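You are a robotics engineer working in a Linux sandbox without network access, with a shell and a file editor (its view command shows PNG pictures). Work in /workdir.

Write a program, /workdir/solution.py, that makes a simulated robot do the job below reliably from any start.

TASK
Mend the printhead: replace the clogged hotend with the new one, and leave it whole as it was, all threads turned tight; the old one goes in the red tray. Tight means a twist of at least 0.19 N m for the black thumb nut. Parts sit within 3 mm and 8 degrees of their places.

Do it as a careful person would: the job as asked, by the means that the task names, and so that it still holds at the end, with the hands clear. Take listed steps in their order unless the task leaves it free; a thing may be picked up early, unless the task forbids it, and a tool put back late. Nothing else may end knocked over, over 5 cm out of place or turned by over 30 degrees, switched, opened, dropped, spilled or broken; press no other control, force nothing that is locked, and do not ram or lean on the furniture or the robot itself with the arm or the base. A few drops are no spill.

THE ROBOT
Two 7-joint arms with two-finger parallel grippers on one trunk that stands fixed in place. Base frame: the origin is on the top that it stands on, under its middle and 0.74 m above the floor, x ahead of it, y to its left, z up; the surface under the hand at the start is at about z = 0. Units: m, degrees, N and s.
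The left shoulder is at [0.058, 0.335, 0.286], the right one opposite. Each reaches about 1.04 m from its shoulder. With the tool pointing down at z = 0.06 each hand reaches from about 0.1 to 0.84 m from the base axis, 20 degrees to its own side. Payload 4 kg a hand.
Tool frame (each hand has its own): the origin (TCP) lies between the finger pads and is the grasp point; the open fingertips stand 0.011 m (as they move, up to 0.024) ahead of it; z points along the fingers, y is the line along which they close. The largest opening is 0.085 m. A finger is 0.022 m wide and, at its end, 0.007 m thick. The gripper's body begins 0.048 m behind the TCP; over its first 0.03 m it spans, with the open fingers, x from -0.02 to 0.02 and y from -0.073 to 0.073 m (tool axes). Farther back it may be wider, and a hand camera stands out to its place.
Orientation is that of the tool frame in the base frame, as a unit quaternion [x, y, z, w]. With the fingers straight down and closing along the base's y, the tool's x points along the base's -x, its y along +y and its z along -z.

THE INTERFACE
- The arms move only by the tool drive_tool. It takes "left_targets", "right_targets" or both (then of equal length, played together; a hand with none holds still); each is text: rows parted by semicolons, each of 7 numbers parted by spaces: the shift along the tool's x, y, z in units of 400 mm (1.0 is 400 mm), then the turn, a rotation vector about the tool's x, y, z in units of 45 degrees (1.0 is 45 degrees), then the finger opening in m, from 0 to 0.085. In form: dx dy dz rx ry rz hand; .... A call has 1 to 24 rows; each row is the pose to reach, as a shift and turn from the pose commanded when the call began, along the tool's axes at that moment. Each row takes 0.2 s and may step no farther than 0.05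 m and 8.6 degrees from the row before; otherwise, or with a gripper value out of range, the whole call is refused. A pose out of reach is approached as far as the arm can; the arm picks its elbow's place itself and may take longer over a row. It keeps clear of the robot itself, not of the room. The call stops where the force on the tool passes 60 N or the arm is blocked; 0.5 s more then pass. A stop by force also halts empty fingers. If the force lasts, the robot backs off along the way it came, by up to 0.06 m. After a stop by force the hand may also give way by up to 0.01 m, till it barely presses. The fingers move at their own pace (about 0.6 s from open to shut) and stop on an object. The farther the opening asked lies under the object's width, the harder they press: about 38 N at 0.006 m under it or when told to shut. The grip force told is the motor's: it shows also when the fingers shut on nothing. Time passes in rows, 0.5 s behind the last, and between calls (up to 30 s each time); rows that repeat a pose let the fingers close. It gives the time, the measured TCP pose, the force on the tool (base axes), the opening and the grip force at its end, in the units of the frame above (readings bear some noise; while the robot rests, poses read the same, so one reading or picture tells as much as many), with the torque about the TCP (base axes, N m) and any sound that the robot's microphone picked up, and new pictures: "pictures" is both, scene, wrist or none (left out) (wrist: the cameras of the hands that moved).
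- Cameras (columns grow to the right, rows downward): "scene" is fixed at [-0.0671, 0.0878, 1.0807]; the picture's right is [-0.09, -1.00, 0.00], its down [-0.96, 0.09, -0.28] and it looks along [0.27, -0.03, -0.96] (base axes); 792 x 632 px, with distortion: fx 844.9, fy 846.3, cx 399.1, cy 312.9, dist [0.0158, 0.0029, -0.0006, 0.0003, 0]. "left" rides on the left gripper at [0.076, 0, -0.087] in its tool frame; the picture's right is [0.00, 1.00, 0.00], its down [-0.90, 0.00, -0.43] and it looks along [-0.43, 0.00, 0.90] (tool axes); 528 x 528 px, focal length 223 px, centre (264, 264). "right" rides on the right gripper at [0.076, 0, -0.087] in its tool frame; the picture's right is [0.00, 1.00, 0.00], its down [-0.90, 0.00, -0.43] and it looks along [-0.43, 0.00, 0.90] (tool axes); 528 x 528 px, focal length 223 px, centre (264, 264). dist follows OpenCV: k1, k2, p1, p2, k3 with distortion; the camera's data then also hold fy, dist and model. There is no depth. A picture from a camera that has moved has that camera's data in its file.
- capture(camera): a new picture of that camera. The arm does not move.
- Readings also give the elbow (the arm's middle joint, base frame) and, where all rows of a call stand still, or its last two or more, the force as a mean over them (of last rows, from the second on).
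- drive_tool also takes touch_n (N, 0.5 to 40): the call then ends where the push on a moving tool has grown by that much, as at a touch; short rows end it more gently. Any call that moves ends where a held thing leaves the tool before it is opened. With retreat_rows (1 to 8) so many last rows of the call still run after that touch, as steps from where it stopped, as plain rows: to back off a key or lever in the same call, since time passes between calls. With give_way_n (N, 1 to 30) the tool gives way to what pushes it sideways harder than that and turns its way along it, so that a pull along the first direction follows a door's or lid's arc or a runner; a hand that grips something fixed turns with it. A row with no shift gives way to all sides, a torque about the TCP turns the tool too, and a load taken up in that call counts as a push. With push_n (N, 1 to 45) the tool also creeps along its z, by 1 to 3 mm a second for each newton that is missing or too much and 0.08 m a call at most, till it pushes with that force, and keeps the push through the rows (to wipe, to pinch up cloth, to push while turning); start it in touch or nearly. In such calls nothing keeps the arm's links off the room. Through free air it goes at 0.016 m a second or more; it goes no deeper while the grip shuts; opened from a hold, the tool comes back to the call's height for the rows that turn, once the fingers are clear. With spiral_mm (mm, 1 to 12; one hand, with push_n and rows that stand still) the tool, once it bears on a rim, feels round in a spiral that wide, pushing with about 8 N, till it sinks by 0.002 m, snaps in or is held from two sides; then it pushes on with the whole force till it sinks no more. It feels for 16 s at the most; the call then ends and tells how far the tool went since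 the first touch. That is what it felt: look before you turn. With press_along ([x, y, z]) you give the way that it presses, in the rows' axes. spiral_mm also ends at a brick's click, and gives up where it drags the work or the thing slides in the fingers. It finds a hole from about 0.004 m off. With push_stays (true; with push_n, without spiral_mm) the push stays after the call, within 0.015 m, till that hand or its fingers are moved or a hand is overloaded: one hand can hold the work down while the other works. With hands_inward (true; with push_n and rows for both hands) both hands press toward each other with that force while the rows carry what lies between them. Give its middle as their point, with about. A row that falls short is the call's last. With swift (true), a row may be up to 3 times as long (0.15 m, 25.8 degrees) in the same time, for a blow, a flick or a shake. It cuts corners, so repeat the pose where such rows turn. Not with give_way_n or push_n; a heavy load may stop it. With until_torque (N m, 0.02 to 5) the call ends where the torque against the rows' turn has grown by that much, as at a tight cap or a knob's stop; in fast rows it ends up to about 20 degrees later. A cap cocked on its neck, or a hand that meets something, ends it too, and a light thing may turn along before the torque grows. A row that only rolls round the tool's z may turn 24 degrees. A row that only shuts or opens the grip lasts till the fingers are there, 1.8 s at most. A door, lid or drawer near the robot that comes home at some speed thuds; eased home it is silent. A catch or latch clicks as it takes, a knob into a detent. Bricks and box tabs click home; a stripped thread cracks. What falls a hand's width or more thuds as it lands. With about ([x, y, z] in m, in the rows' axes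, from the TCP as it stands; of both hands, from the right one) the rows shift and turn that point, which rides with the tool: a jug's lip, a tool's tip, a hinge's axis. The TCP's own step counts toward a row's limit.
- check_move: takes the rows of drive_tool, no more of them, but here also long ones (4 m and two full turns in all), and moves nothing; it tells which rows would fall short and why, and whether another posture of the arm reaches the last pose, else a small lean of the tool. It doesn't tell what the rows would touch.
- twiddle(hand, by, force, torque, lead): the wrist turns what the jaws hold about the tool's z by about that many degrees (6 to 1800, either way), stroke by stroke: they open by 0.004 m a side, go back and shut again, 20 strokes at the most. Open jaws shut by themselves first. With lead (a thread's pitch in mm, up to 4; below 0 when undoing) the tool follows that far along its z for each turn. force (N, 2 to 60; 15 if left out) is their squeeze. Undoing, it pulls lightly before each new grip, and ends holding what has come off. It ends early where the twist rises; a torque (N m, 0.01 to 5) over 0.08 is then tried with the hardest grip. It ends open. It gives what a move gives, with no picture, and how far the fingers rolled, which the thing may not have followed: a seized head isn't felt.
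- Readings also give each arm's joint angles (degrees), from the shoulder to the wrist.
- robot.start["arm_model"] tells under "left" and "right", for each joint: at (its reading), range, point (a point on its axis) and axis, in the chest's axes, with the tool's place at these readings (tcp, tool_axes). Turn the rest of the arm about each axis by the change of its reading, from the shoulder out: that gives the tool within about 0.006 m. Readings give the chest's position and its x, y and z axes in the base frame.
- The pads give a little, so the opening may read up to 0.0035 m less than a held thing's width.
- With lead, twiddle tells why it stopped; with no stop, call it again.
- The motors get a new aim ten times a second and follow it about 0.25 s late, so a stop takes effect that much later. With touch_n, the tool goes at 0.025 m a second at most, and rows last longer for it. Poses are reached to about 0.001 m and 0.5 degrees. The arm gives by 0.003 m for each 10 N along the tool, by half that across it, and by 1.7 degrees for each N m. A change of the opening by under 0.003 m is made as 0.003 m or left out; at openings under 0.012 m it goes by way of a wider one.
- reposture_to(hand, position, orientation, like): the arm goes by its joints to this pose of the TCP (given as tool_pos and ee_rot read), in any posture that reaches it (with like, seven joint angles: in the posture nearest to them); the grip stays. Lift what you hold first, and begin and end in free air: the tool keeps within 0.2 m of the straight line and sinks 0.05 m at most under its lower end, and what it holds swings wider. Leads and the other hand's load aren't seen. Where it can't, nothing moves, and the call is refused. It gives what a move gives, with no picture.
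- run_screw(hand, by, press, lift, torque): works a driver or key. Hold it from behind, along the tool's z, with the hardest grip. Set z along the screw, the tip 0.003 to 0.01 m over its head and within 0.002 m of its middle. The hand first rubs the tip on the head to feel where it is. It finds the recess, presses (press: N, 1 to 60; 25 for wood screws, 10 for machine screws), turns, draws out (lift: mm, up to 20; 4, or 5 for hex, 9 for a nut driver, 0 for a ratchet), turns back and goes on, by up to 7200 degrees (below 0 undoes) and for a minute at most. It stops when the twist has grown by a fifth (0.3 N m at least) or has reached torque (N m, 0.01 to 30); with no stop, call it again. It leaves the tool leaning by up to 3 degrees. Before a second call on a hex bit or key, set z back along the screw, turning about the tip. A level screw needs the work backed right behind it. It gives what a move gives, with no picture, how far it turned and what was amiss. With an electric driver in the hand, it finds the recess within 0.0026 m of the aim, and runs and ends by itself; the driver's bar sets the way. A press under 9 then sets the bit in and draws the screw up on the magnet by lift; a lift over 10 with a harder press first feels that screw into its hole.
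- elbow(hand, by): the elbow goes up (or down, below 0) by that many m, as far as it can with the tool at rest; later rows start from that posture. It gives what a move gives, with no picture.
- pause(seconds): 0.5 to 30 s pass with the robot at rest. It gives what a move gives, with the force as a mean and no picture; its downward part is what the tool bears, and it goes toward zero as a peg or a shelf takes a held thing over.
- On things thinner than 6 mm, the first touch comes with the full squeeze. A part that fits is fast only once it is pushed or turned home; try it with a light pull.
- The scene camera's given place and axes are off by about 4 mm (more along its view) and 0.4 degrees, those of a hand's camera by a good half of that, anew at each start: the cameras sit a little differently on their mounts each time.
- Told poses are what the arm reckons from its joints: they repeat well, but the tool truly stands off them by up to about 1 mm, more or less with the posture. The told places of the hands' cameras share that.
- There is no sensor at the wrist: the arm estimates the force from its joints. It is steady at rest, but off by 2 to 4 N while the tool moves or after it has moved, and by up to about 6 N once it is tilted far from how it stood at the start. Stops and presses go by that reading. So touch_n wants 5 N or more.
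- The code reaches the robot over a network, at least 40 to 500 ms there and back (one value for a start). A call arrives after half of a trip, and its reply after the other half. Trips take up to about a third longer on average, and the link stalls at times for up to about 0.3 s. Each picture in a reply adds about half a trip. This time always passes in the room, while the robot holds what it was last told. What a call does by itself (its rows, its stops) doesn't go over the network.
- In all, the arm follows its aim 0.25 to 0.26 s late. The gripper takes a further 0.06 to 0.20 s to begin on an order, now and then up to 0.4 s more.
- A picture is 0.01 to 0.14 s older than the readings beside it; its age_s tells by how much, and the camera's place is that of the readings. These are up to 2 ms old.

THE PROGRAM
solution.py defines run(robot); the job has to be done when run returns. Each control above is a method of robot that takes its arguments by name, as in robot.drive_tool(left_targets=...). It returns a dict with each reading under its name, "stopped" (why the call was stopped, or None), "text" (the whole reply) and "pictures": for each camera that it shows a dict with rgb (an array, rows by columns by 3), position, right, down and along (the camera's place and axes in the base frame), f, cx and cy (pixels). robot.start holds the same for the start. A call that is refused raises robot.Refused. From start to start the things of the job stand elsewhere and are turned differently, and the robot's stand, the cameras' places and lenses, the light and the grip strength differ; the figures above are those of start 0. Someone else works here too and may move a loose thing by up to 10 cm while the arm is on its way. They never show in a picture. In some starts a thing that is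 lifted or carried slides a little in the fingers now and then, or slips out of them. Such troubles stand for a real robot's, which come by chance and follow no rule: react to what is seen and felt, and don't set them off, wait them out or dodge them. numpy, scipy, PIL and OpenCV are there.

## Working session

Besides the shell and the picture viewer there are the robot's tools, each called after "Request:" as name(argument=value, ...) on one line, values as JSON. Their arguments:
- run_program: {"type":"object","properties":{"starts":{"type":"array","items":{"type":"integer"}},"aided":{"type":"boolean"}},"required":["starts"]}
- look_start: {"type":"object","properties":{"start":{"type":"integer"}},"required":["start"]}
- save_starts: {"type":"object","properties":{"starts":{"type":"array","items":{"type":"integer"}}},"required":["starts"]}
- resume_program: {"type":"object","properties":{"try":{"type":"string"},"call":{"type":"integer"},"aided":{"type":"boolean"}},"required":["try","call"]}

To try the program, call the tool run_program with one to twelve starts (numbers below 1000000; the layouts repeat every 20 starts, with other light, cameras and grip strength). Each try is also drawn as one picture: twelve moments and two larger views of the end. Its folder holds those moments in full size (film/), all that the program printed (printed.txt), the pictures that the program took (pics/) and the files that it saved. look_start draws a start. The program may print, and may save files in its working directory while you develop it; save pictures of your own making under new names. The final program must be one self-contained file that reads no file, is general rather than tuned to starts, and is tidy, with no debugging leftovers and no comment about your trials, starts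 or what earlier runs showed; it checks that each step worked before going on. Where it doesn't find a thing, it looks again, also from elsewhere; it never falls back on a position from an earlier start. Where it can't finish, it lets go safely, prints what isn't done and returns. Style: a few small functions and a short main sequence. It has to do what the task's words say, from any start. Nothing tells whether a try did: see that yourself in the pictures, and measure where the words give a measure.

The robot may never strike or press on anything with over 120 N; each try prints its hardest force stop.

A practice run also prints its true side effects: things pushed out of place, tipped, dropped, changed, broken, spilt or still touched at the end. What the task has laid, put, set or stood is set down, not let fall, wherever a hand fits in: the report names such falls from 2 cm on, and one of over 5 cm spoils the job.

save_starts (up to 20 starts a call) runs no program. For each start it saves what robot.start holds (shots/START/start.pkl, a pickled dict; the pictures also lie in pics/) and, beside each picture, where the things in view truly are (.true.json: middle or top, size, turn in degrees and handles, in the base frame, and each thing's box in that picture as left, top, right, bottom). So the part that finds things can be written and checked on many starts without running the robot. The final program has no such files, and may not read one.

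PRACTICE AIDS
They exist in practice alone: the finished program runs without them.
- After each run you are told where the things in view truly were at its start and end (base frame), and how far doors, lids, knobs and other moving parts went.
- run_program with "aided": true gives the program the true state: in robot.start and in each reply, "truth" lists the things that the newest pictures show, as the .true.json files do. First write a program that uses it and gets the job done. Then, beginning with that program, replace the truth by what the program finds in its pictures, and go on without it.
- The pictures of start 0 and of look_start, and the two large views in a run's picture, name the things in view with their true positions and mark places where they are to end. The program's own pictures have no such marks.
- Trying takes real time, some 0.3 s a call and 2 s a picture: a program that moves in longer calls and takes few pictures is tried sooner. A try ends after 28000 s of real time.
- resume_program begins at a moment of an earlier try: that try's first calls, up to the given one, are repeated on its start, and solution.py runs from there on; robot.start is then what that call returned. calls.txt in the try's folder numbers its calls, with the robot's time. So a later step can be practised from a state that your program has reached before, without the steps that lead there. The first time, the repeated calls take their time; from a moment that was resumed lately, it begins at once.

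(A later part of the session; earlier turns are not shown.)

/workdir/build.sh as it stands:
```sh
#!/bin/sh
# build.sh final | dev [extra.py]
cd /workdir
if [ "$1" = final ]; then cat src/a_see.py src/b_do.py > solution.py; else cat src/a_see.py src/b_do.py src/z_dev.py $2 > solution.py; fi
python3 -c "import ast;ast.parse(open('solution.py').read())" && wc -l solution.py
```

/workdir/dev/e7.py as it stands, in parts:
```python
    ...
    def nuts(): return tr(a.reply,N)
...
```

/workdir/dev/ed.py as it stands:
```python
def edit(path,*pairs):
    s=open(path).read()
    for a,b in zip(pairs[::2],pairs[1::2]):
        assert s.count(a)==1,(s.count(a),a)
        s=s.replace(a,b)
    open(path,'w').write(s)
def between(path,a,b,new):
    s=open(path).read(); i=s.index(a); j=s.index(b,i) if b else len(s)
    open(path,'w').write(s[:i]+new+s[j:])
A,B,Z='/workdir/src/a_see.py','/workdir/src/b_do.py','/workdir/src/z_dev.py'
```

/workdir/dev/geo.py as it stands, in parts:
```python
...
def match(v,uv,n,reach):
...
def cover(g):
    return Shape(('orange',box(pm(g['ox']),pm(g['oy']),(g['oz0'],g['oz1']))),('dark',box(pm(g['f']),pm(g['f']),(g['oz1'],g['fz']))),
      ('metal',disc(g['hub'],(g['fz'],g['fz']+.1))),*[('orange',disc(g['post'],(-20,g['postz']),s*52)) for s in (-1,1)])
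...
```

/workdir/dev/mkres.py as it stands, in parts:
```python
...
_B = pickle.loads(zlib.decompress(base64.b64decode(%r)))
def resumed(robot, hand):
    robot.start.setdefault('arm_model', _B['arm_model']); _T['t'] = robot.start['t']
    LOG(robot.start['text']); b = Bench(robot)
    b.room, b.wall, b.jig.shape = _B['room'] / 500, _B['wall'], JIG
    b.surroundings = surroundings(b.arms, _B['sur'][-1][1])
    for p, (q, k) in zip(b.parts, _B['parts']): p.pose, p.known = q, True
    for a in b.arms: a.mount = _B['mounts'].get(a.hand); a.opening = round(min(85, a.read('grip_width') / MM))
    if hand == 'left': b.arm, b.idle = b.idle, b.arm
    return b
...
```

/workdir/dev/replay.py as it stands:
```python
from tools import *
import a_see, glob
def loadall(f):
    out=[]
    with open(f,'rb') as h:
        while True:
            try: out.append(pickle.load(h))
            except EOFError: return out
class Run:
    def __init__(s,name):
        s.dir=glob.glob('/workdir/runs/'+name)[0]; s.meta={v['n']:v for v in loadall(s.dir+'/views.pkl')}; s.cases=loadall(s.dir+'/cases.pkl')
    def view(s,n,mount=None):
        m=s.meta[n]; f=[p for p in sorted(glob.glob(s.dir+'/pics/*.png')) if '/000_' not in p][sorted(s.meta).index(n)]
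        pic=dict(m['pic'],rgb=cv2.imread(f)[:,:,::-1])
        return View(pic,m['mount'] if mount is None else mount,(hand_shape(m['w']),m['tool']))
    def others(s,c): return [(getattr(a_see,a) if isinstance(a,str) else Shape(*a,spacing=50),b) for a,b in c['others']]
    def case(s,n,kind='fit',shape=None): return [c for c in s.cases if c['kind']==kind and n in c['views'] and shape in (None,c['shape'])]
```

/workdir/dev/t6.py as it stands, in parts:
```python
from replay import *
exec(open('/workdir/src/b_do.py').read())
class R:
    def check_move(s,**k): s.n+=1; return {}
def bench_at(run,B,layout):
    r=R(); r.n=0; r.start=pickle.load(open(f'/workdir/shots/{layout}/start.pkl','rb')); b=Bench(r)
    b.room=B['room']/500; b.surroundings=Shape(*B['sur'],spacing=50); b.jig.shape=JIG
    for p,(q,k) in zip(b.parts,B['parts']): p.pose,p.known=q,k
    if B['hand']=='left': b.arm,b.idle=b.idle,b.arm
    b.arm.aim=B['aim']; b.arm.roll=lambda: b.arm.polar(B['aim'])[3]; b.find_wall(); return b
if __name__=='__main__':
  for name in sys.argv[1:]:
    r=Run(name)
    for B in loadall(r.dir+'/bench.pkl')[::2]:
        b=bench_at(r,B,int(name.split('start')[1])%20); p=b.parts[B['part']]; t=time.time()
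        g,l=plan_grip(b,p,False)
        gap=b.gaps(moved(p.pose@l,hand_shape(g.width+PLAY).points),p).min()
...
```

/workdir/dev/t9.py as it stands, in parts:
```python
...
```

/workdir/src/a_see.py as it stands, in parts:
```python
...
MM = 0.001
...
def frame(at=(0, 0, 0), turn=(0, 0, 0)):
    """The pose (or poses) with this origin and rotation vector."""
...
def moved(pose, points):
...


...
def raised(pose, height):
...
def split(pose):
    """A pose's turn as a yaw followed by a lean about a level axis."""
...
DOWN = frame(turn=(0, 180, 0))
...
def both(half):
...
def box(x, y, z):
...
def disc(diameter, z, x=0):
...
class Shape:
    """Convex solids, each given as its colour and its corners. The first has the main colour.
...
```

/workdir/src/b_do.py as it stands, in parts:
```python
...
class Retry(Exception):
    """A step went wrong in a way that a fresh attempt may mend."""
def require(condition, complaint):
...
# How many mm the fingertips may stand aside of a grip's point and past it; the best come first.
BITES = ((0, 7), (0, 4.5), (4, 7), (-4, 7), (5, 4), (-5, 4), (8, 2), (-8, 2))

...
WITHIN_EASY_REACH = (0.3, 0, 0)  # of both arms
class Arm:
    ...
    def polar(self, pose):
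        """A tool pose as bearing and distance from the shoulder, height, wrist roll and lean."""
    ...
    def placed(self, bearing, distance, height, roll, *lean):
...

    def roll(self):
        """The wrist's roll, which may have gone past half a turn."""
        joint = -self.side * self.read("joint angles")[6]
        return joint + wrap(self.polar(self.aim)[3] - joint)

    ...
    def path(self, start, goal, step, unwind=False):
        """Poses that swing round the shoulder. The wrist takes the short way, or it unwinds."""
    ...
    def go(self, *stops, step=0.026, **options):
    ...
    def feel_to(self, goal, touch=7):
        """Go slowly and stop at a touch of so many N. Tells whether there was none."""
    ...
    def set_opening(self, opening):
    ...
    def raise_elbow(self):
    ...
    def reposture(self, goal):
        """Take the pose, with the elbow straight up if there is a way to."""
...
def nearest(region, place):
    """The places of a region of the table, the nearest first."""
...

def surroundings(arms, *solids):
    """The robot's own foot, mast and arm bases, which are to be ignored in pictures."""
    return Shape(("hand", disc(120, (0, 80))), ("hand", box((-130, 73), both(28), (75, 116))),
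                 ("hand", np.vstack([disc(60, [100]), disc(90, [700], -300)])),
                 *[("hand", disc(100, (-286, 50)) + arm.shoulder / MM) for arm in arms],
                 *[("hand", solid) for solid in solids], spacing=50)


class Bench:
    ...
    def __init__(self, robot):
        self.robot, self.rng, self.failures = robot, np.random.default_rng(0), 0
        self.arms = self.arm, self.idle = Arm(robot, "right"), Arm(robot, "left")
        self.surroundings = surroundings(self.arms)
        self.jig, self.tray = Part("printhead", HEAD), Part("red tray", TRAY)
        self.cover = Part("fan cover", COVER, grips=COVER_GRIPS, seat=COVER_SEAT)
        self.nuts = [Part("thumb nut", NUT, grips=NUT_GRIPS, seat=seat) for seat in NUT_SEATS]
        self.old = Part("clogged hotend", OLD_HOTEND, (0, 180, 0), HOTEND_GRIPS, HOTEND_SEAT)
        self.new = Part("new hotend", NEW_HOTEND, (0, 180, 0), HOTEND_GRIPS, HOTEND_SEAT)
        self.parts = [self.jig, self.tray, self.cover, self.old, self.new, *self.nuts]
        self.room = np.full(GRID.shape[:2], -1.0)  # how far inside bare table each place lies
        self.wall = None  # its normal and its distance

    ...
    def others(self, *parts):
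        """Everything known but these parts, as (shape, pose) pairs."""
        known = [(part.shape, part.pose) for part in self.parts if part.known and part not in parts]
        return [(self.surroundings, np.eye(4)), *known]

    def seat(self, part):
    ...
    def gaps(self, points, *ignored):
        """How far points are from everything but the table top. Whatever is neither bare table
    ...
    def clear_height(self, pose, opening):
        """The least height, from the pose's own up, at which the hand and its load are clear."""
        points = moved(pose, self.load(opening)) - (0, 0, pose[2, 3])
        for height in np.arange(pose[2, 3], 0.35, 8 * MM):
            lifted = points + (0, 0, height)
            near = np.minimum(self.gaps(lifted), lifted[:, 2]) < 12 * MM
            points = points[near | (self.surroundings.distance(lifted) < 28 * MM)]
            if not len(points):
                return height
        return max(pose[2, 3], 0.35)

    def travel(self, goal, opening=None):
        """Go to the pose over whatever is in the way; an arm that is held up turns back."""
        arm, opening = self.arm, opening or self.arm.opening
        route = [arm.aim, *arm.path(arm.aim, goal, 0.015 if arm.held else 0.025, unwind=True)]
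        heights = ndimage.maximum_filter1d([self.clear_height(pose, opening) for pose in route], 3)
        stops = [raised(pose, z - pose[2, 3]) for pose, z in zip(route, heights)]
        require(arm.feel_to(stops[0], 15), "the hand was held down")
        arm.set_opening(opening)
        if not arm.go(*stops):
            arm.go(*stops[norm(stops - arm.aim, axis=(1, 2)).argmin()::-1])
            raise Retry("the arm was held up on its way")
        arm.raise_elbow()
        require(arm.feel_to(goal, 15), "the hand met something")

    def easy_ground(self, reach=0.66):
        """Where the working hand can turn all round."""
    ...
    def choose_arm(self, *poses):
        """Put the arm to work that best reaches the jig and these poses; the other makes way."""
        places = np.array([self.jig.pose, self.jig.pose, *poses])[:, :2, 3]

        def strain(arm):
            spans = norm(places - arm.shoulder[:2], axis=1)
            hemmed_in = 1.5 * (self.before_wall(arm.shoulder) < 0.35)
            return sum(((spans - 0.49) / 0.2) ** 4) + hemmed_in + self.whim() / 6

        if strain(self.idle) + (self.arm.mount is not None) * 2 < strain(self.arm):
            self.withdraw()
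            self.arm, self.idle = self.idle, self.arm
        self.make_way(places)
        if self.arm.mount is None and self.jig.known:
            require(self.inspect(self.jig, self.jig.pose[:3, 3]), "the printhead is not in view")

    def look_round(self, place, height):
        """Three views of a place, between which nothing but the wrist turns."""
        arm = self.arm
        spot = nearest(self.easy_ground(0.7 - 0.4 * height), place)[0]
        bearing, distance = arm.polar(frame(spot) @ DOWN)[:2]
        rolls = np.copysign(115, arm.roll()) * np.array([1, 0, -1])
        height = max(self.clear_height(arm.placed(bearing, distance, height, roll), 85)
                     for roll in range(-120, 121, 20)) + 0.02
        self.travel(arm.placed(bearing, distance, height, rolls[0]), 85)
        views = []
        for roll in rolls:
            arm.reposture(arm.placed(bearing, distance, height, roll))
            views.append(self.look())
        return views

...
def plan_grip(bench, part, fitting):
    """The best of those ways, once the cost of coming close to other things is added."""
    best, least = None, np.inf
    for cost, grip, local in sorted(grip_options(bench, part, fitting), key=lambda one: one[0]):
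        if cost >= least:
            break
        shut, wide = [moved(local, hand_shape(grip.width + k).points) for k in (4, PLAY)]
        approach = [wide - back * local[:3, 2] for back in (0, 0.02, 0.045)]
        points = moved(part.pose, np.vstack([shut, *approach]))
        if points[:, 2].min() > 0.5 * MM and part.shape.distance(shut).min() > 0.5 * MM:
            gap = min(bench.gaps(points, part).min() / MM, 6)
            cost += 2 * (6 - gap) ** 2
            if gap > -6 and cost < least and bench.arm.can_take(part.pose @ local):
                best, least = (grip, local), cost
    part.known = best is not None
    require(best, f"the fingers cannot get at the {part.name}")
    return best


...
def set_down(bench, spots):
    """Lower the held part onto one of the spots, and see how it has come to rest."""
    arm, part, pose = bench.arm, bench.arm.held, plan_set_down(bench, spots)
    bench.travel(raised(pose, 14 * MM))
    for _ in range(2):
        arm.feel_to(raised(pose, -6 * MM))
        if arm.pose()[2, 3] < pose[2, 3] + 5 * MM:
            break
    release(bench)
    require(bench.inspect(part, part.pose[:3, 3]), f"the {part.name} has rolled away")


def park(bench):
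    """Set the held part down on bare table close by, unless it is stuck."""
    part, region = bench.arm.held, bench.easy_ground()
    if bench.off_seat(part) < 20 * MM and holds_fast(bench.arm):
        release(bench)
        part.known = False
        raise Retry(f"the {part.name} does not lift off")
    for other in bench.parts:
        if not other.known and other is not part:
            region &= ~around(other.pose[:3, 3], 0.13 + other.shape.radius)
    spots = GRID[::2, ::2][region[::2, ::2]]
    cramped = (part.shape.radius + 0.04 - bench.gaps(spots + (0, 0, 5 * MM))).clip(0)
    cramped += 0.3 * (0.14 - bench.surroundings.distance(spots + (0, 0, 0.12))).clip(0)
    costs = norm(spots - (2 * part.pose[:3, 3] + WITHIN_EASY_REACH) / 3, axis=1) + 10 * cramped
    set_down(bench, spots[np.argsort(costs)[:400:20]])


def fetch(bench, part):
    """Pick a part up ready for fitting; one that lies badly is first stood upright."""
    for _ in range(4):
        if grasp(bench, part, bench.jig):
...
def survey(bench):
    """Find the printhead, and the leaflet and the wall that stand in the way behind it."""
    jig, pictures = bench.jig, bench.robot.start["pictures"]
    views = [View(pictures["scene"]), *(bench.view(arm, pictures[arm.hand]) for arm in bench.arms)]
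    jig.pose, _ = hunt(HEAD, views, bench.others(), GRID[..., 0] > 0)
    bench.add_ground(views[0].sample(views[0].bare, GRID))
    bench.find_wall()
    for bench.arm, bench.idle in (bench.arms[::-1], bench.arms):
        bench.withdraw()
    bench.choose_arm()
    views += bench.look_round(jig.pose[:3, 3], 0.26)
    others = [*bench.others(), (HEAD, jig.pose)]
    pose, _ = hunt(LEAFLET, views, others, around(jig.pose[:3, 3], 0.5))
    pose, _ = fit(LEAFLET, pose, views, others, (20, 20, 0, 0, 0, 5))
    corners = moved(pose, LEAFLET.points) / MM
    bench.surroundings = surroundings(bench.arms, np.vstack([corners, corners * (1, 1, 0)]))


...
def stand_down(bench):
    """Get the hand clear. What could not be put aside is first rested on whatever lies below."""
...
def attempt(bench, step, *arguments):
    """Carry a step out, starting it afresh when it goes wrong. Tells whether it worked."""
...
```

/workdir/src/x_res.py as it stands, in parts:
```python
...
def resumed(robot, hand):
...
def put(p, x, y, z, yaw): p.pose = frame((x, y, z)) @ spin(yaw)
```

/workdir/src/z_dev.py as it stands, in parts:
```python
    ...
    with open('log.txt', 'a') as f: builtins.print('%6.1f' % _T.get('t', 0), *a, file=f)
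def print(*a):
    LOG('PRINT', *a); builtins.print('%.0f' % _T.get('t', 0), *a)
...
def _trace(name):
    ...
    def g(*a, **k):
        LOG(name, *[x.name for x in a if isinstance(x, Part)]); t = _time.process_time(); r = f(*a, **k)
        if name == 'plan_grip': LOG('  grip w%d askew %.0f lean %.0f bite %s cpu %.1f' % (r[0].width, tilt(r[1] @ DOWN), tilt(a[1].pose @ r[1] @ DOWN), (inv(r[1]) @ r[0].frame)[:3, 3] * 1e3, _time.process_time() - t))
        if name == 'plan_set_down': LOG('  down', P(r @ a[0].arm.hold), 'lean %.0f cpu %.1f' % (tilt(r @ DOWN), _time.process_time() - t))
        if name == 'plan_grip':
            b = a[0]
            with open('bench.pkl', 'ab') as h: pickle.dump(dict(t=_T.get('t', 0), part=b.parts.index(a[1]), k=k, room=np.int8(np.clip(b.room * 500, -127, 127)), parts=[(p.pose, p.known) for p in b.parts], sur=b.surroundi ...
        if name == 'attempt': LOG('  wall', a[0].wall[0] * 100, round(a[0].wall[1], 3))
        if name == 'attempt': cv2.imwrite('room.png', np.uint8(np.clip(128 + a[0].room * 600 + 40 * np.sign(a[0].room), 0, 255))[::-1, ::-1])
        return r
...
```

```bash
cd /workdir && dev/lj 022_start104 900 1110 | grep -v "every row" | head -60; cat > src/x_r2.py <<'EOF'
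def MAIN(robot):
    print(*[l[:260] for l in robot.start['text'].split('\n') if not re.match('chest|.*_(ft|wrist|grasp)', l)], sep='\n')
EOF
sed -i 's/^def print(\*a):/def print(*a, **k):/; s/builtins.print(.%.0f. % _T.get(.t., 0), \*a)/builtins.print("%.0f" % _T.get("t", 0), *a, **k)/' src/z_dev.py; ./build.sh dev src/x_r2.py
```

```text
 936.2 t: 936.2
 936.2 attempt fan cover
 938.0 #1 driv r 4 touch_n=15 [249. 300.6 106.9] w50.4 g0 j [ 73 58 0 49 1 73 -13]
 938.9 #2 driv r 1 [249. 300.6 106.8] w85.2 g0 j [ 73 58 0 49 1 73 -13]
 942.2 #3 driv r 14 [229.8 240.3 280.7] w85.2 g0 j [ 82 42 20 50 -13 89 -108]
 943.0 #4 driv r 1 touch_n=15 [230.3 240.4 279.9] w85.2 g0 j [ 81 42 20 50 -13 89 -107]
 960.9 #11 driv l 1 [ 13.6 503.6 400. ] w85.2 g0 j [ -35 -29 34 105 16 100 -152]
 963.4 #12 driv r 9 [254.8 310. 119.7] w85.2 g0 j [ 75 59 5 44 -4 77 117]
 965.1 #13 driv r 6 touch_n=15 [255.1 310. 95.7] w85.2 g0 j [ 75 60 5 46 -4 74 117]
 979.3 measure COVER [15, 17, 19] (267.0 389.9 19.1 y63 t0.0) m0.80 TRUE [268. 389. 20.] y-117 t0
 979.3 put_on fan cover
 979.3 grasp fan cover printhead
 979.3 grip w18 askew 0 lean 0 bite [ 4. 0. 16.9] cpu 0.1
 986.6 #21 driv r 1 [255.3 309.7 96.1] w28.0 g0 j [ 82 62 29 46 -26 76 -103]
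 990.2 #22 driv r 15 [242.1 339.6 74.8] w28.0 g0 j [77 67 9 36 -8 78 -8]
 991.0 #23 driv r 1 touch_n=15 [241.7 340. 73. ] w28.0 g0 j [77 67 9 36 -8 78 -8]
 991.0 fit COVER [24] (267.0 389.9 19.1 y-117 t0.0) -> (266.9 389.7 20.0 y-117 t0.0) m0.89 TRUE [268. 389. 20.] y-117 t0
 991.0 grip w18 askew 0 lean 0 bite [ 4. 0. 16.9] cpu 0.1
 992.3 #26 driv r 2 touch_n=15 [241.6 339.7 77.6] w28.0 g0 j [77 66 9 36 -8 78 -8]
 993.2 #27 driv r 2 [241.6 339.8 77.5] w28.0 g0 j [77 66 9 36 -8 78 -8]
 995.0 #28 driv r 6 touch_n=15 [241.8 339.3 52.9] w28.0 g0 j [77 68 9 38 -8 75 -8]
 995.0 fit COVER [29] (266.9 389.7 20.0 y-117 t0.0) -> (267.1 390.0 19.9 y-117 t0.0) m0.88 TRUE [268. 389. 20.] y-117 t0
 998.2 #30 driv r 12 touch_n=7 [242.2 340.1 28.4] w28.0 g0 j [77 70 9 38 -8 73 -8]
 999.3 #31 driv r 1 [242.2 340.1 28.8] w17.2 g28 j [77 70 9 38 -8 73 -8]
 999.3 park
 999.3 down (120.0 160.0 20.1 y-105 t0.0) lean 0 cpu 0.0
1001.0 #33 driv r 4 touch_n=15 [242.1 339.3 45.5] w17.2 g29 j [77 68 9 38 -8 74 -8]
1006.3 #34 driv r 24 [151.7 204.1 218.3] w17.2 g28 j [84 35 7 74 -4 71 -7]
1009.9 #35 driv r 15 [105. 105.9 82.7] w17.2 g28 j [ 88 34 6 106 -5 40 -4]
1012.2 #36 driv r 9 touch_n=15 [105.5 106.1 42.6] w17.2 g29 j [ 87 39 5 108 -5 34 -4]
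1014.8 #37 driv r 10 touch_n=7 [105.3 106.2 28.5] w17.2 g29 j [ 87 40 4 108 -5 32 -4] stopped in row 10 (right hand): TOUCH
1014.8 release
1015.7 #38 driv r 1 [105.3 106.2 28.4] w28.4 g0 j [ 87 40 4 108 -5 32 -4]
1017.0 #39 driv r 4 [105.8 106.3 63.6] w28.4 g0 j [ 87 36 5 107 -5 37 -5]
1018.9 #40 driv r 5 touch_n=15 [105.7 106.4 82.3] w28.4 g0 j [ 87 34 5 106 -4 40 -5]
1020.0 #41 driv r 1 [105.7 106.5 82.3] w85.2 g0 j [ 87 34 5 106 -4 40 -5]
1023.6 #42 driv r 15 [119.8 160. 97.6] w85.2 g0 j [104 41 35 95 -28 53 -91]
1025.0 #43 elbo r 1 by=0.3 [120.5 160.4 98. ] w85.2 g0 j [ 93 38 16 94 -13 49 -103] : row 1
1039.7 measure COVER [45, 47, 49] (119.3 160.8 19.4 y75 t0.0) m0.84 TRUE [121. 160. 20.] y-105 t0
1039.7 grasp fan cover printhead
1039.7 grip w40 askew 0 lean 0 bite [ 0. 0. 15.1] cpu 0.1
1046.6 #51 driv r 1 [120. 160. 97.8] w50.0 g0 j [ 81 38 -3 94 3 48 113]
1050.5 #52 driv r 17 [119.5 160.1 92.9] w50.0 g0 j [102 41 30 95 -24 51 12]
1051.3 #53 driv r 1 touch_n=15 [119.4 160.3 92.9] w50.0 g0 j [102 41 30 94 -24 51 12]
1051.3 fit COVER [54] (119.3 160.8 19.4 y-105 t0.0) -> (119.5 160.9 19.7 y-106 t0.0) m0.88 TRUE [121. 160. 20.] y-105 t0
1051.3 grip w40 askew 0 lean 0 bite [ 0. 0. 15.1] cpu 0.1
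1052.6 #56 driv r 2 [119.4 160.3 93. ] w50.0 g0 j [102 41 30 94 -24 51 12]
1054.2 #57 driv r 5 touch_n=15 [119.5 160.9 72.2] w50.0 g0 j [101 43 29 95 -26 49 13]
1054.2 fit COVER [58] (119.5 160.9 19.7 y-106 t0.0) -> (119.7 161.2 19.8 y-106 t0.0) m0.90 TRUE [121. 160. 20.] y-105 t0
1057.3 #59 driv r 12 touch_n=7 [119.2 161. 47.6] w50.0 g0 j [100 45 27 96 -27 46 14]
1058.5 #60 driv r 1 [119.4 161.1 48.1] w40.0 g42 j [100 45 27 96 -27 46 14]
1058.5 line_up
1060.2 #61 driv r 5 touch_n=15 [119.5 161.2 67.5] w40.0 g42 j [101 43 29 96 -27 48 14]
1064.9 #62 driv r 21 [373.3 191.5 132.5] w40.0 g42 j [ 75 52 36 64 -29 73 4]
1066.3 #63 elbo r 1 by=0.3 [373. 191.7 132.7] w40.0 g42 j [ 68 50 20 63 -16 70 -4] : row 1
1067.0 #64 driv r 1 touch_n=15 [373. 191.6 128.5] w40.0 g42 j [ 68 50 20 64 -16 69 -4]
1067.0 fit COVER [65] (373.3 191.7 100.7 y-135 t0.1) -> (372.2 191.9 100.3 y-135 t0.9) m0.85 TRUE [373. 191. 100.] y-135 t1
1067.0 fit JIG [65] (373.5 191.7 -0.0 y-135 t0.0) -> (373.4 191.5 -0.0 y-135 t0.0) m0.93 
1068.5 #66 driv r 3 [374.1 191.8 124.3] w40.0 g42 j [ 69 51 20 64 -15 69 -4]
1068.5 fit COVER [67] (373.6 191.8 96.1 y-135 t0.1) -> (373.4 191.8 96.1 y-135 t0.1) m0.85 TRUE [374. 191. 96.] y-135 t0
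1261 solution.py
```

Request:
resume_program(try="019_start104", call=386, aided=true)

```text
start 104: the program ran to its end; ended at 1223 s after 0 calls; force stops 0; side effects: none; picture: runs/023_start104/film.png
truly, at the start (base frame, m): new hotend middle [0.154, 0.136, 0.011], turned -154.0 degrees; fan cover middle [0.375, 0.191, 0.046], turned -135.0 degrees; black thumb nut middle [0.411, 0.228, 0.069], turned -135.0 degrees; black thumb nut middle [0.338, 0.154, 0.069], turned -135.0 degrees; clogged hotend middle [0.374, 0.192, 0.037], turned -135.0 degrees; head scrap top [0.134, -0.064, 0.004], turned -135.0 degrees; leaflet middle [0.488, 0.015, 0.133], turned -152.0 degrees; red tray middle [0.134, -0.064, 0.014], turned -135.0 degrees
truly, at the end (base frame, m): new hotend middle [0.374, 0.192, 0.037], turned -135.0 degrees; fan cover middle [0.244, 0.328, 0.02], turned -165.0 degrees; black thumb nut middle [0.251, 0.109, 0.007], turned 165.0 degrees; black thumb nut middle [0.22, 0.21, 0.007], turned -179.0 degrees; clogged hotend middle [0.136, -0.063, 0.015], turned 179.0 degrees; head scrap top [0.134, -0.064, 0.004], turned -135.0 degrees
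0
t: 1223.0
left_tool_pos: [0.0273, 0.5069, 0.3996]
left_ee_rot: [0.992, -0.126, -0.002, 0.0]
left_grip_width: 0.0852
left_joint angles: [-94.2, -18.7, 3.7, 104.2, 1.4, 94.4, 112.4]
left_elbow: [0.0641, 0.1949, 0.6838]
right_tool_pos: [0.1961, 0.3022, 0.2971]
right_ee_rot: [0.612, 0.79, 0.024, -0.028]
right_grip_width: 0.028
right_joint angles: [84.3, 48.9, 26.1, 35.0, -21.8, 95.1, 34.6]
right_elbow: [0.0979, -0.013, 0.5609]
right joints allow a turn about the tool's z of: [220.0, -150.0]
```

Request:
resume_program(try="019_start104", call=406, aided=true)

```text
start 104: the program ran to its end; ended at 1269 s after 0 calls; force stops 0; side effects: none; picture: runs/024_start104/film.png
truly, at the start (base frame, m): new hotend middle [0.154, 0.136, 0.011], turned -154.0 degrees; fan cover middle [0.375, 0.191, 0.046], turned -135.0 degrees; black thumb nut middle [0.411, 0.228, 0.069], turned -135.0 degrees; black thumb nut middle [0.338, 0.154, 0.069], turned -135.0 degrees; clogged hotend middle [0.374, 0.192, 0.037], turned -135.0 degrees; head scrap top [0.134, -0.064, 0.004], turned -135.0 degrees; leaflet middle [0.488, 0.015, 0.133], turned -152.0 degrees; red tray middle [0.134, -0.064, 0.014], turned -135.0 degrees
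truly, at the end (base frame, m): new hotend middle [0.374, 0.192, 0.037], turned -135.0 degrees; fan cover middle [0.244, 0.328, 0.02], turned -165.0 degrees; black thumb nut middle [0.251, 0.109, 0.007], turned 165.0 degrees; black thumb nut middle [0.22, 0.21, 0.007], turned -179.0 degrees; clogged hotend middle [0.136, -0.063, 0.015], turned 179.0 degrees; head scrap top [0.134, -0.064, 0.004], turned -135.0 degrees
0
t: 1269.0
left_tool_pos: [0.0273, 0.5069, 0.3996]
left_ee_rot: [0.992, -0.126, -0.002, 0.0]
left_grip_width: 0.0852
left_joint angles: [-94.1, -18.7, 3.8, 104.2, 1.4, 94.4, 112.3]
left_elbow: [0.0641, 0.1949, 0.6838]
right_tool_pos: [0.1879, 0.3141, 0.3395]
right_ee_rot: [0.61, 0.792, 0.026, -0.011]
right_grip_width: 0.028
right_joint angles: [79.3, 61.5, -91.9, 1.2, 91.6, 115.4, 24.3]
right_elbow: [0.1399, 0.028, 0.4919]
right hand out of reach, approached as far as the arm can: row 1 (row 1: joint 4, 6 at its end (1 is at the shoulder); short by 0.005 m and 0.0 degrees)
right joints allow a turn about the tool's z of: [190.0, -70.0]
```

```bash
cd /workdir/dev && cat > e4.py <<'EOF'
from ed import *
edit(B,
'''    def roll(self):
''','''    def headroom(self, pose):
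        """How far the tool can be lifted from the pose before the arm is nearly straight."""
        x, y, z = moved(pose, [(0, 0, -0.31)])[0] - self.shoulder
        return max(np.sqrt(max(0.715 ** 2 - x ** 2 - y ** 2, 0)) - z, 0)

    def roll(self):
''',
'''def surroundings(arms, *solids):
    """The robot's own foot, mast and arm bases, which are to be ignored in pictures."""
    return Shape(("hand", disc(120, (0, 80))), ("hand", box((-130, 73), both(28), (75, 116))),
                 ("hand", np.vstack([disc(60, [100]), disc(90, [700], -300)])),
                 *[("hand", disc(100, (-286, 50)) + arm.shoulder / MM) for arm in arms],
                 *[("hand", solid) for solid in solids], spacing=50)
''','''def trunk_shape(arms):
    """The robot's own foot, mast and arm bases, which are to be ignored in pictures."""
    return Shape(("hand", disc(120, (0, 80))), ("hand", box((-130, 73), both(28), (75, 116))),
                 ("hand", np.vstack([disc(60, [100]), disc(90, [700], -300)])),
                 *[("hand", disc(100, (-286, 50)) + arm.shoulder / MM) for arm in arms], spacing=50)
''',
'''        self.surroundings = surroundings(self.arms)
''','''        self.trunk, self.tall_things = trunk_shape(self.arms), []
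''',
'''        return [(self.surroundings, np.eye(4)), *known]
''','''        return [(shape, np.eye(4)) for shape in (self.trunk, *self.tall_things)] + known
''',
'''            points = points[near | (self.surroundings.distance(lifted) < 28 * MM)]
''','''            for shape in self.tall_things:
                near |= shape.distance(lifted) < 28 * MM
            points = points[near]
''',
'''        """Go to the pose over whatever is in the way; an arm that is held up turns back."""
''','''        """Go to the pose over whatever is in the way, by feel where the arm cannot rise enough.
        An arm that is held up turns back."""
''',
'''        stops = [raised(pose, z - pose[2, 3]) for pose, z in zip(route, heights)]
''','''        lifts = heights - np.array(route)[:, 2, 3]
        stops = [raised(pose, min(lift, arm.headroom(pose))) for pose, lift in zip(route, lifts)]
        wary = {"touch_n": 12} if max(heights - np.array(stops)[:, 2, 3]) > 5 * MM else {}
''',
'''        if not arm.go(*stops):
''','''        if not arm.go(*stops, **wary):
''',
"(self.arm.mount is not None) * 2 < strain","(self.arm.mount is not None) * 0.8 < strain",
'''        spot = nearest(self.easy_ground(0.7 - 0.4 * height), place)[0]
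        bearing, distance = arm.polar(frame(spot) @ DOWN)[:2]
        rolls = np.copysign(115, arm.roll()) * np.array([1, 0, -1])
        height = max(self.clear_height(arm.placed(bearing, distance, height, roll), 85)
                     for roll in range(-120, 121, 20)) + 0.02
        self.travel(arm.placed(bearing, distance, height, rolls[0]), 85)
        views = []
        for roll in rolls:
            arm.reposture(arm.placed(bearing, distance, height, roll))
''','''        for _ in range(2):
            spot = nearest(self.easy_ground(0.7 - 0.4 * height), place)[0]
            bearing, distance = arm.polar(frame(spot) @ DOWN)[:2]
            height = max(self.clear_height(arm.placed(bearing, distance, height, roll), 85)
                         for roll in range(-120, 121, 20))
        rolls = np.copysign(115, arm.roll()) * np.array([1, 0, -1])
        poses, views = [arm.placed(bearing, distance, height + 0.02, roll) for roll in rolls], []
        self.travel(poses[0], 85)
        for pose in poses:
            arm.reposture(pose)
''',
'''    cramped = (part.shape.radius + 0.04 - bench.gaps(spots + (0, 0, 5 * MM))).clip(0)
    cramped += 0.3 * (0.14 - bench.surroundings.distance(spots + (0, 0, 0.12))).clip(0)
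    costs = norm(spots - (2 * part.pose[:3, 3] + WITHIN_EASY_REACH) / 3, axis=1) + 10 * cramped
''','''    costs = norm(spots - (2 * part.pose[:3, 3] + WITHIN_EASY_REACH) / 3, axis=1)
    costs += 10 * (part.shape.radius + 0.04 - bench.gaps(spots + (0, 0, 5 * MM))).clip(0)
    for shape in bench.tall_things:
        costs += 3 * (0.14 - shape.distance(spots + (0, 0, 0.12))).clip(0)
    for arm in bench.arms:
        costs += 2 * (0.33 - norm((spots - arm.shoulder)[:, :2], axis=1)).clip(0)
''',
'''    bench.surroundings = surroundings(bench.arms, np.vstack([corners, corners * (1, 1, 0)]))
''','''    bench.tall_things = [Shape(("hand", np.vstack([corners, corners * (1, 1, 0)])), spacing=50)]
''')
edit(Z,"sur=b.surroundings.solids","sur=b.tall_things[0].solids")
edit('/workdir/dev/t6.py',"b.surroundings=Shape(*B['sur'],spacing=50)","b.tall_things=[Shape(B['sur'][-1],spacing=50)]")
edit('/workdir/dev/mkres.py',"b.surroundings = surroundings(b.arms, _B['sur'][-1][1])","b.tall_things = [Shape(_B['sur'][-1], spacing=50)]")
EOF
python3 e4.py && python3 mkres.py 020_start104 1000 4; cd ..; ./build.sh dev src/x_r2.py; sed -i 's/|wrist|grasp)/|wrist)/; s/(ft|/(ee|/' src/x_r2.py; ./build.sh dev src/x_r2.py
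```

```text
1274 solution.py
1274 solution.py
```

Request:
resume_program(try="019_start104", call=289, aided=true)

```text
start 104: the program ran to its end; ended at 997 s after 0 calls; force stops 0; side effects: head cover is still touched; picture: runs/025_start104/film.png
truly, at the start (base frame, m): new hotend middle [0.154, 0.136, 0.011], turned -154.0 degrees; fan cover middle [0.375, 0.191, 0.046], turned -135.0 degrees; black thumb nut middle [0.411, 0.228, 0.069], turned -135.0 degrees; black thumb nut middle [0.338, 0.154, 0.069], turned -135.0 degrees; clogged hotend middle [0.374, 0.192, 0.037], turned -135.0 degrees; head scrap top [0.134, -0.064, 0.004], turned -135.0 degrees; leaflet middle [0.488, 0.015, 0.133], turned -152.0 degrees; red tray middle [0.134, -0.064, 0.014], turned -135.0 degrees
truly, at the end (base frame, m): new hotend middle [0.374, 0.192, 0.037], turned -135.0 degrees; fan cover middle [0.268, 0.39, 0.02], turned -116.0 degrees; black thumb nut middle [0.251, 0.109, 0.007], turned 165.0 degrees; black thumb nut middle [0.22, 0.21, 0.007], turned -179.0 degrees; clogged hotend middle [0.136, -0.063, 0.015], turned 179.0 degrees; head scrap top [0.134, -0.064, 0.004], turned -135.0 degrees; leaflet middle [0.488, 0.015, 0.133], turned -152.0 degrees; red tray middle [0.134, -0.064, 0.014], turned -135.0 degrees
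0
t: 996.8
left_tool_pos: [0.0137, 0.5038, 0.3999]
left_ft_force: [2.2, -1.6, 0.5]
left_grip_width: 0.0852
left_grasp_force: 0.0
left_joint angles: [-35.7, -29.0, 33.4, 104.9, 15.7, 99.5, -151.6]
left_elbow: [-0.1069, 0.2179, 0.6558]
right_tool_pos: [0.242, 0.3406, 0.0516]
right_ft_force: [-1.2, -0.9, 3.1]
right_grip_width: 0.028
right_grasp_force: 0.1
right_joint angles: [77.1, 68.2, 8.8, 36.9, -8.3, 75.3, -8.4]
right_elbow: [0.1519, 0.05, 0.4409]
right joints allow a turn about the tool's z of: [180.0, -200.0]
stopped in row 5 (right hand): the force on the tool changed by as much as was asked; the commanded pose now lies on the row's line, as far along as the tool got
```

Request:
resume_program(try="019_start104", call=318, aided=true)

```text
start 104: the program ran to its end; ended at 1058 s after 0 calls; force stops 0; side effects: none; picture: runs/026_start104/film.png
truly, at the start (base frame, m): new hotend middle [0.154, 0.136, 0.011], turned -154.0 degrees; fan cover middle [0.375, 0.191, 0.046], turned -135.0 degrees; black thumb nut middle [0.411, 0.228, 0.069], turned -135.0 degrees; black thumb nut middle [0.338, 0.154, 0.069], turned -135.0 degrees; clogged hotend middle [0.374, 0.192, 0.037], turned -135.0 degrees; head scrap top [0.134, -0.064, 0.004], turned -135.0 degrees; leaflet middle [0.488, 0.015, 0.133], turned -152.0 degrees; red tray middle [0.134, -0.064, 0.014], turned -135.0 degrees
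truly, at the end (base frame, m): new hotend middle [0.374, 0.192, 0.037], turned -135.0 degrees; fan cover middle [0.262, 0.396, 0.017], turned -105.0 degrees; black thumb nut middle [0.251, 0.109, 0.007], turned 165.0 degrees; black thumb nut middle [0.22, 0.21, 0.007], turned -179.0 degrees; clogged hotend middle [0.136, -0.063, 0.015], turned 179.0 degrees; head scrap top [0.134, -0.064, 0.004], turned -135.0 degrees; leaflet middle [0.488, 0.015, 0.133], turned -152.0 degrees; red tray middle [0.134, -0.064, 0.014], turned -135.0 degrees
0
t: 1057.7
left_tool_pos: [0.0137, 0.5038, 0.3999]
left_ft_force: [2.2, -1.7, 0.4]
left_grip_width: 0.0852
left_grasp_force: 0.0
left_joint angles: [-35.8, -29.0, 33.4, 104.9, 15.7, 99.5, -151.6]
left_elbow: [-0.1069, 0.2179, 0.6558]
right_tool_pos: [0.2427, 0.3413, 0.0438]
right_ft_force: [-0.2, -1.8, 1.4]
right_grip_width: 0.0284
right_grasp_force: 0.1
right_joint angles: [76.9, 68.8, 7.8, 36.8, -7.3, 74.6, -9.0]
right_elbow: [0.1539, 0.051, 0.4369]
right joints allow a turn about the tool's z of: [180.0, -200.0]
stopped in row 9 (right hand): the force on the tool changed by as much as was asked; the commanded pose now lies on the row's line, as far along as the tool got
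```

```bash
cd /workdir/dev && cat > e5.py <<'EOF'
from ed import *
edit(B,
"BITES = ((0, 7), (0, 4.5), (4, 7), (-4, 7), (5, 4), (-5, 4), (8, 2), (-8, 2))",
"BITES = ((0, 7), (0, 4.5), (4, 7), (-4, 7), (5, 4), (-5, 4), (6.5, 7), (-6.5, 7), (8, 2), (-8, 2))",
'''        if points[:, 2].min() > 0.5 * MM and part.shape.distance(shut).min() > 0.5 * MM:
            gap = min(bench.gaps(points, part).min() / MM, 6)
            cost += 2 * (6 - gap) ** 2
''','''        own_gap = min(part.shape.distance(np.vstack([shut, wide])).min() / MM, 2)
        if points[:, 2].min() > 0.5 * MM and own_gap > 0.5:
            gap = min(bench.gaps(points, part).min() / MM, 6)
            cost += 2 * (6 - gap) ** 2 + 30 * (2 - own_gap)
''')
EOF
python3 e5.py; cd ..; cat > src/x_r1.py <<'EOF'
def MAIN(robot):
    b = resumed(robot, 'right')
    put(b.nuts[0], .22, .21, .007, 0); put(b.nuts[1], .251, .109, .007, 0); put(b.old, .136, -.063, .015, 179); b.new.pose = b.seat(b.new)
    put(b.cover, .247, .3, .02, -120); b.cover.known = False
    print(attempt(b, put_on, b.cover, 50 * MM)); stand_down(b)
EOF
./build.sh dev "src/x_res.py src/x_r1.py"
```

```text
1291 solution.py
```

Request:
resume_program(try="019_start104", call=258, aided=true)

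```text
start 104: the program ran to its end; ended at 1099 s after 83 calls; force stops 0; side effects: none; picture: runs/027_start104/film.png
truly, at the start (base frame, m): new hotend middle [0.154, 0.136, 0.011], turned -154.0 degrees; fan cover middle [0.375, 0.191, 0.046], turned -135.0 degrees; black thumb nut middle [0.411, 0.228, 0.069], turned -135.0 degrees; black thumb nut middle [0.338, 0.154, 0.069], turned -135.0 degrees; clogged hotend middle [0.374, 0.192, 0.037], turned -135.0 degrees; head scrap top [0.134, -0.064, 0.004], turned -135.0 degrees; leaflet middle [0.488, 0.015, 0.133], turned -152.0 degrees; red tray middle [0.134, -0.064, 0.014], turned -135.0 degrees
truly, at the end (base frame, m): new hotend middle [0.374, 0.192, 0.037], turned -135.0 degrees; fan cover middle [0.375, 0.191, 0.046], turned -135.0 degrees; black thumb nut middle [0.251, 0.109, 0.007], turned 165.0 degrees; black thumb nut middle [0.22, 0.21, 0.007], turned -179.0 degrees; clogged hotend middle [0.136, -0.063, 0.015], turned 179.0 degrees; head scrap top [0.134, -0.064, 0.004], turned -135.0 degrees; red tray middle [0.134, -0.064, 0.014], turned -135.0 degrees
1092 True
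```

Request:
resume_program(try="019_start104", call=406, aided=true)

```text
start 104: the program ran to its end; ended at 1606 s after 160 calls; force stops 0; side effects: none; picture: runs/028_start104/film.png
truly, at the start (base frame, m): new hotend middle [0.154, 0.136, 0.011], turned -154.0 degrees; fan cover middle [0.375, 0.191, 0.046], turned -135.0 degrees; black thumb nut middle [0.411, 0.228, 0.069], turned -135.0 degrees; black thumb nut middle [0.338, 0.154, 0.069], turned -135.0 degrees; clogged hotend middle [0.374, 0.192, 0.037], turned -135.0 degrees; head scrap top [0.134, -0.064, 0.004], turned -135.0 degrees; leaflet middle [0.488, 0.015, 0.133], turned -152.0 degrees; red tray middle [0.134, -0.064, 0.014], turned -135.0 degrees
truly, at the end (base frame, m): new hotend middle [0.374, 0.192, 0.037], turned -135.0 degrees; fan cover middle [0.375, 0.192, 0.046], turned -135.0 degrees; black thumb nut middle [0.251, 0.109, 0.007], turned 165.0 degrees; black thumb nut middle [0.22, 0.21, 0.007], turned -179.0 degrees; clogged hotend middle [0.136, -0.063, 0.015], turned 179.0 degrees; head scrap top [0.134, -0.064, 0.004], turned -135.0 degrees; red tray middle [0.134, -0.064, 0.014], turned -135.0 degrees
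1363 Trouble: the fan cover left the fingers.
1481 Trouble: the arm was held up on its way.
1599 True
```

```bash
cd /workdir && dev/lj 028_start104 1260 1600 | grep -v "every row" | awk '$1<1285 || ($1>1335 && $1<1365) || ($1>1440 && $1<1490) || /measure|down|grip w/' | cut -c1-135 | head -64
```

```text
1269.0 t: 1269.0
1269.0 attempt fan cover
1271.0 #1 driv r 1 [187.9 314.1 339.4] w84.8 g0 j [ 79 62 -92 1 92 115 24]
1275.8 #2 driv r 12 touch_n=12 [230.2 239.9 285.3] w84.8 g0 j [ 51 59 -83 48 62 105 87]
1278.5 #3 elbo r 1 by=0.3 [230. 240. 285.2] w84.8 g0 j [ 64 44 -24 48 17 90 106] : row 1
1279.5 #4 driv r 2 touch_n=15 [230. 240.2 279.6] w84.8 g0 j [ 64 44 -24 49 17 89 106]
1316.3 measure COVER [14, 16, 18] (242.5 328.2 20.5 y15 t90.2) m0.67 TRUE [244. 328. 20.] y-165 t90
1316.3 grip w18 askew 84 lean 6 bite [ 4. 0. 16.9] cpu 0.2
1337.5 #23 driv r 24 touch_n=15 [193.4 309.5 81.8] w28.0 g0 j [ 87 65 26 41 -20 83 34]
1337.5 fit COVER [24] (242.5 328.2 20.5 y-165 t90.2) -> (242.6 328.0 20.4 y-165 t88.1) m0.70 TRUE [244. 328. 20.] y-165 t90
1337.5 grip w18 askew 84 lean 4 bite [ 4. 0. 16.9] cpu 0.1
1343.3 #27 driv r 24 touch_n=15 [192.7 310.2 189.9] w28.0 g0 j [ 85 62 27 28 -20 98 32]
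1345.8 #28 driv r 3 touch_n=12 [194.3 306.1 230.4] w28.0 g0 j [ 85 58 27 29 -20 99 33]
1351.2 #29 driv r 24 touch_n=15 [195. 305.5 123.7] w28.0 g0 j [ 88 60 27 44 -21 82 36]
1354.6 #30 driv r 14 touch_n=15 [194.3 305.9 61.9] w28.0 g0 j [ 88 64 26 48 -21 75 36]
1354.6 fit COVER [31] (242.6 328.0 20.4 y-165 t88.1) -> (242.4 328.0 20.4 y-165 t87.9) m0.66 TRUE [244. 328. 20.] y-165 t90
1357.8 #32 driv r 12 touch_n=7 [195.8 304.3 36.5] w28.0 g0 j [ 88 65 25 50 -21 72 36]
1358.7 #33 driv r 1 [194.9 304.4 37.3] w18.0 g36 j [ 88 65 25 50 -22 72 37]
1358.7 park
1358.7 chk : row 1, 2, 3, 4, 5, 6 (row 1: the other arm; short by 0.017 m and 11.0 degrees; another posture of the 
1358.7 down (120.0 150.0 23.6 y-60 t28.0) lean 56 cpu 0.2
1362.9 #36 driv r 24 touch_n=15 [195.1 304. 109.9] w8.4 g0 j [ 88 60 26 46 -21 80 36] stopped in row 17 (right hand): the held thing le
1362.9 PRINT Trouble: the fan cover left the fingers.
1415.1 measure COVER [50, 52, 54] (209.5 304.0 20.1 y-28 t91.3) m0.67 TRUE [211. 304. 20.] y152 t90
1415.1 grip w18 askew 90 lean 1 bite [ 4. 0. 16.9] cpu 0.2
1428.8 grip w18 askew 84 lean 4 bite [ 4. 0. 16.9] cpu 0.1
1436.0 down (120.0 150.0 23.6 y-105 t27.9) lean 56 cpu 0.0
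1442.3 #72 driv r 21 [152.8 194.7 36.8] w17.6 g31 j [ 38 70 -29 77 -28 62 129]
1443.1 #73 driv r 1 touch_n=15 [153. 194.9 37. ] w17.6 g31 j [ 38 70 -29 77 -28 62 129]
1445.7 #74 driv r 10 touch_n=7 [153.5 194.7 22.5] w17.6 g31 j [ 39 71 -28 76 -28 62 130] stopped in row 10 (right hand): TOUCH
1445.7 release
1446.6 #75 driv r 1 [153.5 194.7 22.5] w27.6 g0 j [ 39 71 -28 76 -28 62 130]
1447.9 #76 driv r 4 [181.2 187.8 42.2] w27.6 g0 j [ 37 70 -28 74 -27 66 129]
1449.8 #77 driv r 5 touch_n=15 [180.6 187.4 64.5] w27.6 g0 j [ 36 68 -28 75 -27 67 128]
1451.2 #78 driv r 1 [180.6 187.5 64.6] w85.2 g0 j [ 36 68 -28 75 -27 67 128]
1454.5 #79 driv r 13 [119.2 149.9 117.9] w85.2 g0 j [ 77 36 -10 95 7 50 108]
1468.7 measure COVER [81, 83, 85] (105.6 154.6 20.3 y76 t90.2) m0.72 TRUE [106. 154. 20.] y-104 t90
1468.7 grasp fan cover printhead
1468.7 grip w40 askew 42 lean 48 bite [-8. 0. 20.1] cpu 0.5
1476.0 #89 driv r 1 [119.5 149.5 117.5] w50.4 g0 j [ 83 35 1 95 -1 50 -115]
1480.4 #90 driv r 24 [ 93.1 158.8 143.4] w50.4 g0 j [106 38 17 88 6 60 -60] : row 14 (row 14: the other arm; short by 0.018 m and 1.0 d
1481.1 #91 driv r 16 [ 93. 158.8 143.5] w50.4 g0 j [106 38 17 88 6 60 -60] : row 1 (row 1: the other arm; short by 0.019 m and 2.0 degr
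1481.1 PRINT Trouble: the arm was held up on its way.
1481.1 put_on fan cover
1481.1 grasp fan cover printhead
1481.1 chk : row 1, 2 (row 1: the robot's body; short by 0.005 m and 7.0 degrees; another posture of the arm reache
1481.1 chk : row 1, 2, 3 (row 1: the other arm; short by 0.031 m and 25.0 degrees; another posture of the arm reach
1481.1 grip w18 askew 84 lean 6 bite [-4. 0. 16.9] cpu 0.5
1483.0 #96 driv r 1 [ 93. 158.7 143.4] w28.4 g0 j [106 38 17 88 6 60 -60]
1485.4 #97 driv r 9 [ 97.1 103. 90.2] w28.4 g0 j [107 35 26 106 -12 43 -91]
1486.3 #98 driv r 2 touch_n=15 [ 98.1 103.1 82.2] w28.4 g0 j [106 36 25 106 -12 42 -90]
1486.3 fit COVER [99] (105.6 154.6 20.3 y-104 t90.2) -> (106.4 153.9 20.4 y-105 t92.1) m0.66 TRUE [106. 154. 20.] y-104 t90
1486.3 chk : row 1 (row 1: the other arm; short by 0.02 m and 0.0 degrees; another posture of the arm reaches the l
1486.3 grip w40 askew 48 lean 44 bite [-8. -0. 20.1] cpu 0.4
1488.8 #104 driv r 1 [ 98. 103.2 82.5] w50.4 g0 j [106 36 25 106 -12 42 -90]
1502.5 down (120.0 150.0 20.1 y-135 t0.0) lean 48 cpu 0.0
1539.7 measure COVER [123, 125, 127] (116.4 153.7 19.4 y45 t0.0) m0.85 TRUE [118. 153. 20.] y-135 t0
1539.7 grip w40 askew 0 lean 0 bite [ 0. 0. 15.1] cpu 0.1
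1550.5 grip w40 askew 0 lean 0 bite [ 0. 0. 15.1] cpu 0.1
```

```bash
cd /workdir/dev && cat > e6.py <<'EOF'
from ed import *
between(B,"    def travel(self","    def easy_ground",'''    def cross(self, route, opening):
        """Follow the route over whatever is in the way, by feel where the arm cannot rise enough.
        An arm that is held up turns back."""
        arm = self.arm
        heights = ndimage.maximum_filter1d([self.clear_height(pose, opening) for pose in route], 3)
        lifts = heights - np.array(route)[:, 2, 3]
        stops = [raised(pose, min(lift, arm.headroom(pose))) for pose, lift in zip(route, lifts)]
        wary = {"touch_n": 12} if max(heights - np.array(stops)[:, 2, 3]) > 5 * MM else {}
        require(arm.feel_to(stops[0], 15), "the hand was held down")
        arm.set_opening(opening)
        if not arm.go(*stops, **wary):
            arm.go(*stops[norm(stops - arm.aim, axis=(1, 2)).argmin()::-1])
            raise Retry("the arm was held up on its way")
        arm.raise_elbow()

    def travel(self, goal, opening=None):
        """Go to the pose with that opening; the last stretch is made by feel."""
        arm, opening = self.arm, opening or self.arm.opening
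        route = arm.path(arm.aim, goal, 0.015 if arm.held else 0.025, unwind=True)
        if len(route) > 1 or opening != arm.opening:
            self.cross([arm.aim, *route], opening)
        require(arm.feel_to(goal, 15), "the hand met something")

''')
EOF
python3 e6.py; python3 t9.py 019_start110 385 | awk '{print}' | grep -v -E " (2[0-9][0-9])\] yaw" | cut -c1-60 | paste - - | head -40
```

```text
398 1218.0 443_left [499 269  86] yaw -73 z [-0.    0.01 -1.	400 1226.3 445_left [499 270  86] yaw 172 z [ 0. -0. -1.]
402 1232.0 447_left [498 270  86] yaw 57 z [-0. -0. -1.]	408 1241.2 454_left [474 237  65] yaw 60 z [ 0.33  0.47 -0.8
415 1246.8 461_left [483 252  50] yaw 59 z [ 0.29  0.38 -0.8	429 1281.5 475_left [499 270  79] yaw 57 z [-0. -0. -1.]
431 1287.1 477_left [498 269  80] yaw 172 z [-0. -0. -1.]	433 1294.2 479_left [499 269  80] yaw -73 z [ 0.  0. -1.]
438 1303.2 484_left [496 271  70] yaw -112 z [-0.  0. -1.]	442 1307.8 489_left [496 270  50] yaw 172 z [-0.  0. -1.]
448 1319.3 495_left [408 227 105] yaw -86 z [-0.  0. -1.]	461 1338.7 508_left [499 270  72] yaw -72 z [ 0.  0. -1.]
463 1344.2 510_left [499 269  73] yaw 172 z [-0. -0. -1.]	465 1351.3 512_left [499 270  72] yaw 58 z [-0.  0. -1.]
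470 1362.4 517_left [499 270  70] yaw -180 z [ 0. -0. -1.]	474 1365.8 521_left [498 270  50] yaw -164 z [ 0. -0. -1.]
481 1379.0 529_left [408 227 105] yaw -86 z [-0.  0. -1.]	483 1380.8 531_left [409 227 101] yaw -86 z [-0.  0. -1.]
499 1586.2 549_left [409 225 137] yaw 48 z [-0.  0. -1.]	501 1593.3 551_left [408 225 137] yaw 163 z [-0. -0. -1.]
503 1600.1 553_left [409 224 137] yaw -82 z [-0.  0. -1.]	509 1610.9 559_left [279  99  70] yaw 141 z [-0. -0. -1.]
513 1614.5 563_left [276  99  50] yaw 143 z [-0. -0. -1.]	519 1626.5 569_left [335 154 104] yaw -102 z [ 0. -0. -1.]
521 1628.1 571_left [336 154 101] yaw -102 z [ 0. -0. -1.]	537 1831.5 589_left [333 155 137] yaw 33 z [-0. -0. -1.]
539 1838.5 591_left [334 155 137] yaw 147 z [-0.   -0.01 -1.	541 1845.6 593_left [334 155 137] yaw -98 z [-0. -0. -1.]
```

```bash
cd /workdir/dev && python3 t9.py 019_start110 335 | head -12 | cut -c1-45 | paste - - -; python3 t9.py 019_start109 330 | grep -E "10[0-9]\]" | cut -c1-45
```

```text
335 1095.7 378_left [339 330  76] yaw 65 z [-	337 1102.7 380_left [339 330  76] yaw 180 z [	339 1108.8 382_left [339 329  76] yaw -65 z [
345 1121.4 389_left [339 329  71] yaw -170 z 	349 1125.0 393_left [339 329  50] yaw -170 z 	355 1136.3 399_left [409 227 105] yaw -86 z [
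368 1156.0 412_left [499 269  74] yaw -73 z [	370 1161.4 414_left [498 269  75] yaw 173 z [	372 1168.5 416_left [499 269  74] yaw 57 z [-
378 1182.5 423_left [484 305  55] yaw 117 z [	382 1186.8 427_left [506 295  42] yaw 86 z [-	398 1218.0 443_left [499 269  86] yaw -73 z [
356 1058.4 397_right [339 159 105] yaw -10 z 
390 1122.1 432_right [340 159 105] yaw -10 z 
392 1123.6 434_right [339 158 101] yaw -10 z 
427 1357.4 472_right [265  86 105] yaw -6 z [
429 1358.9 474_right [265  85 101] yaw -6 z [
```

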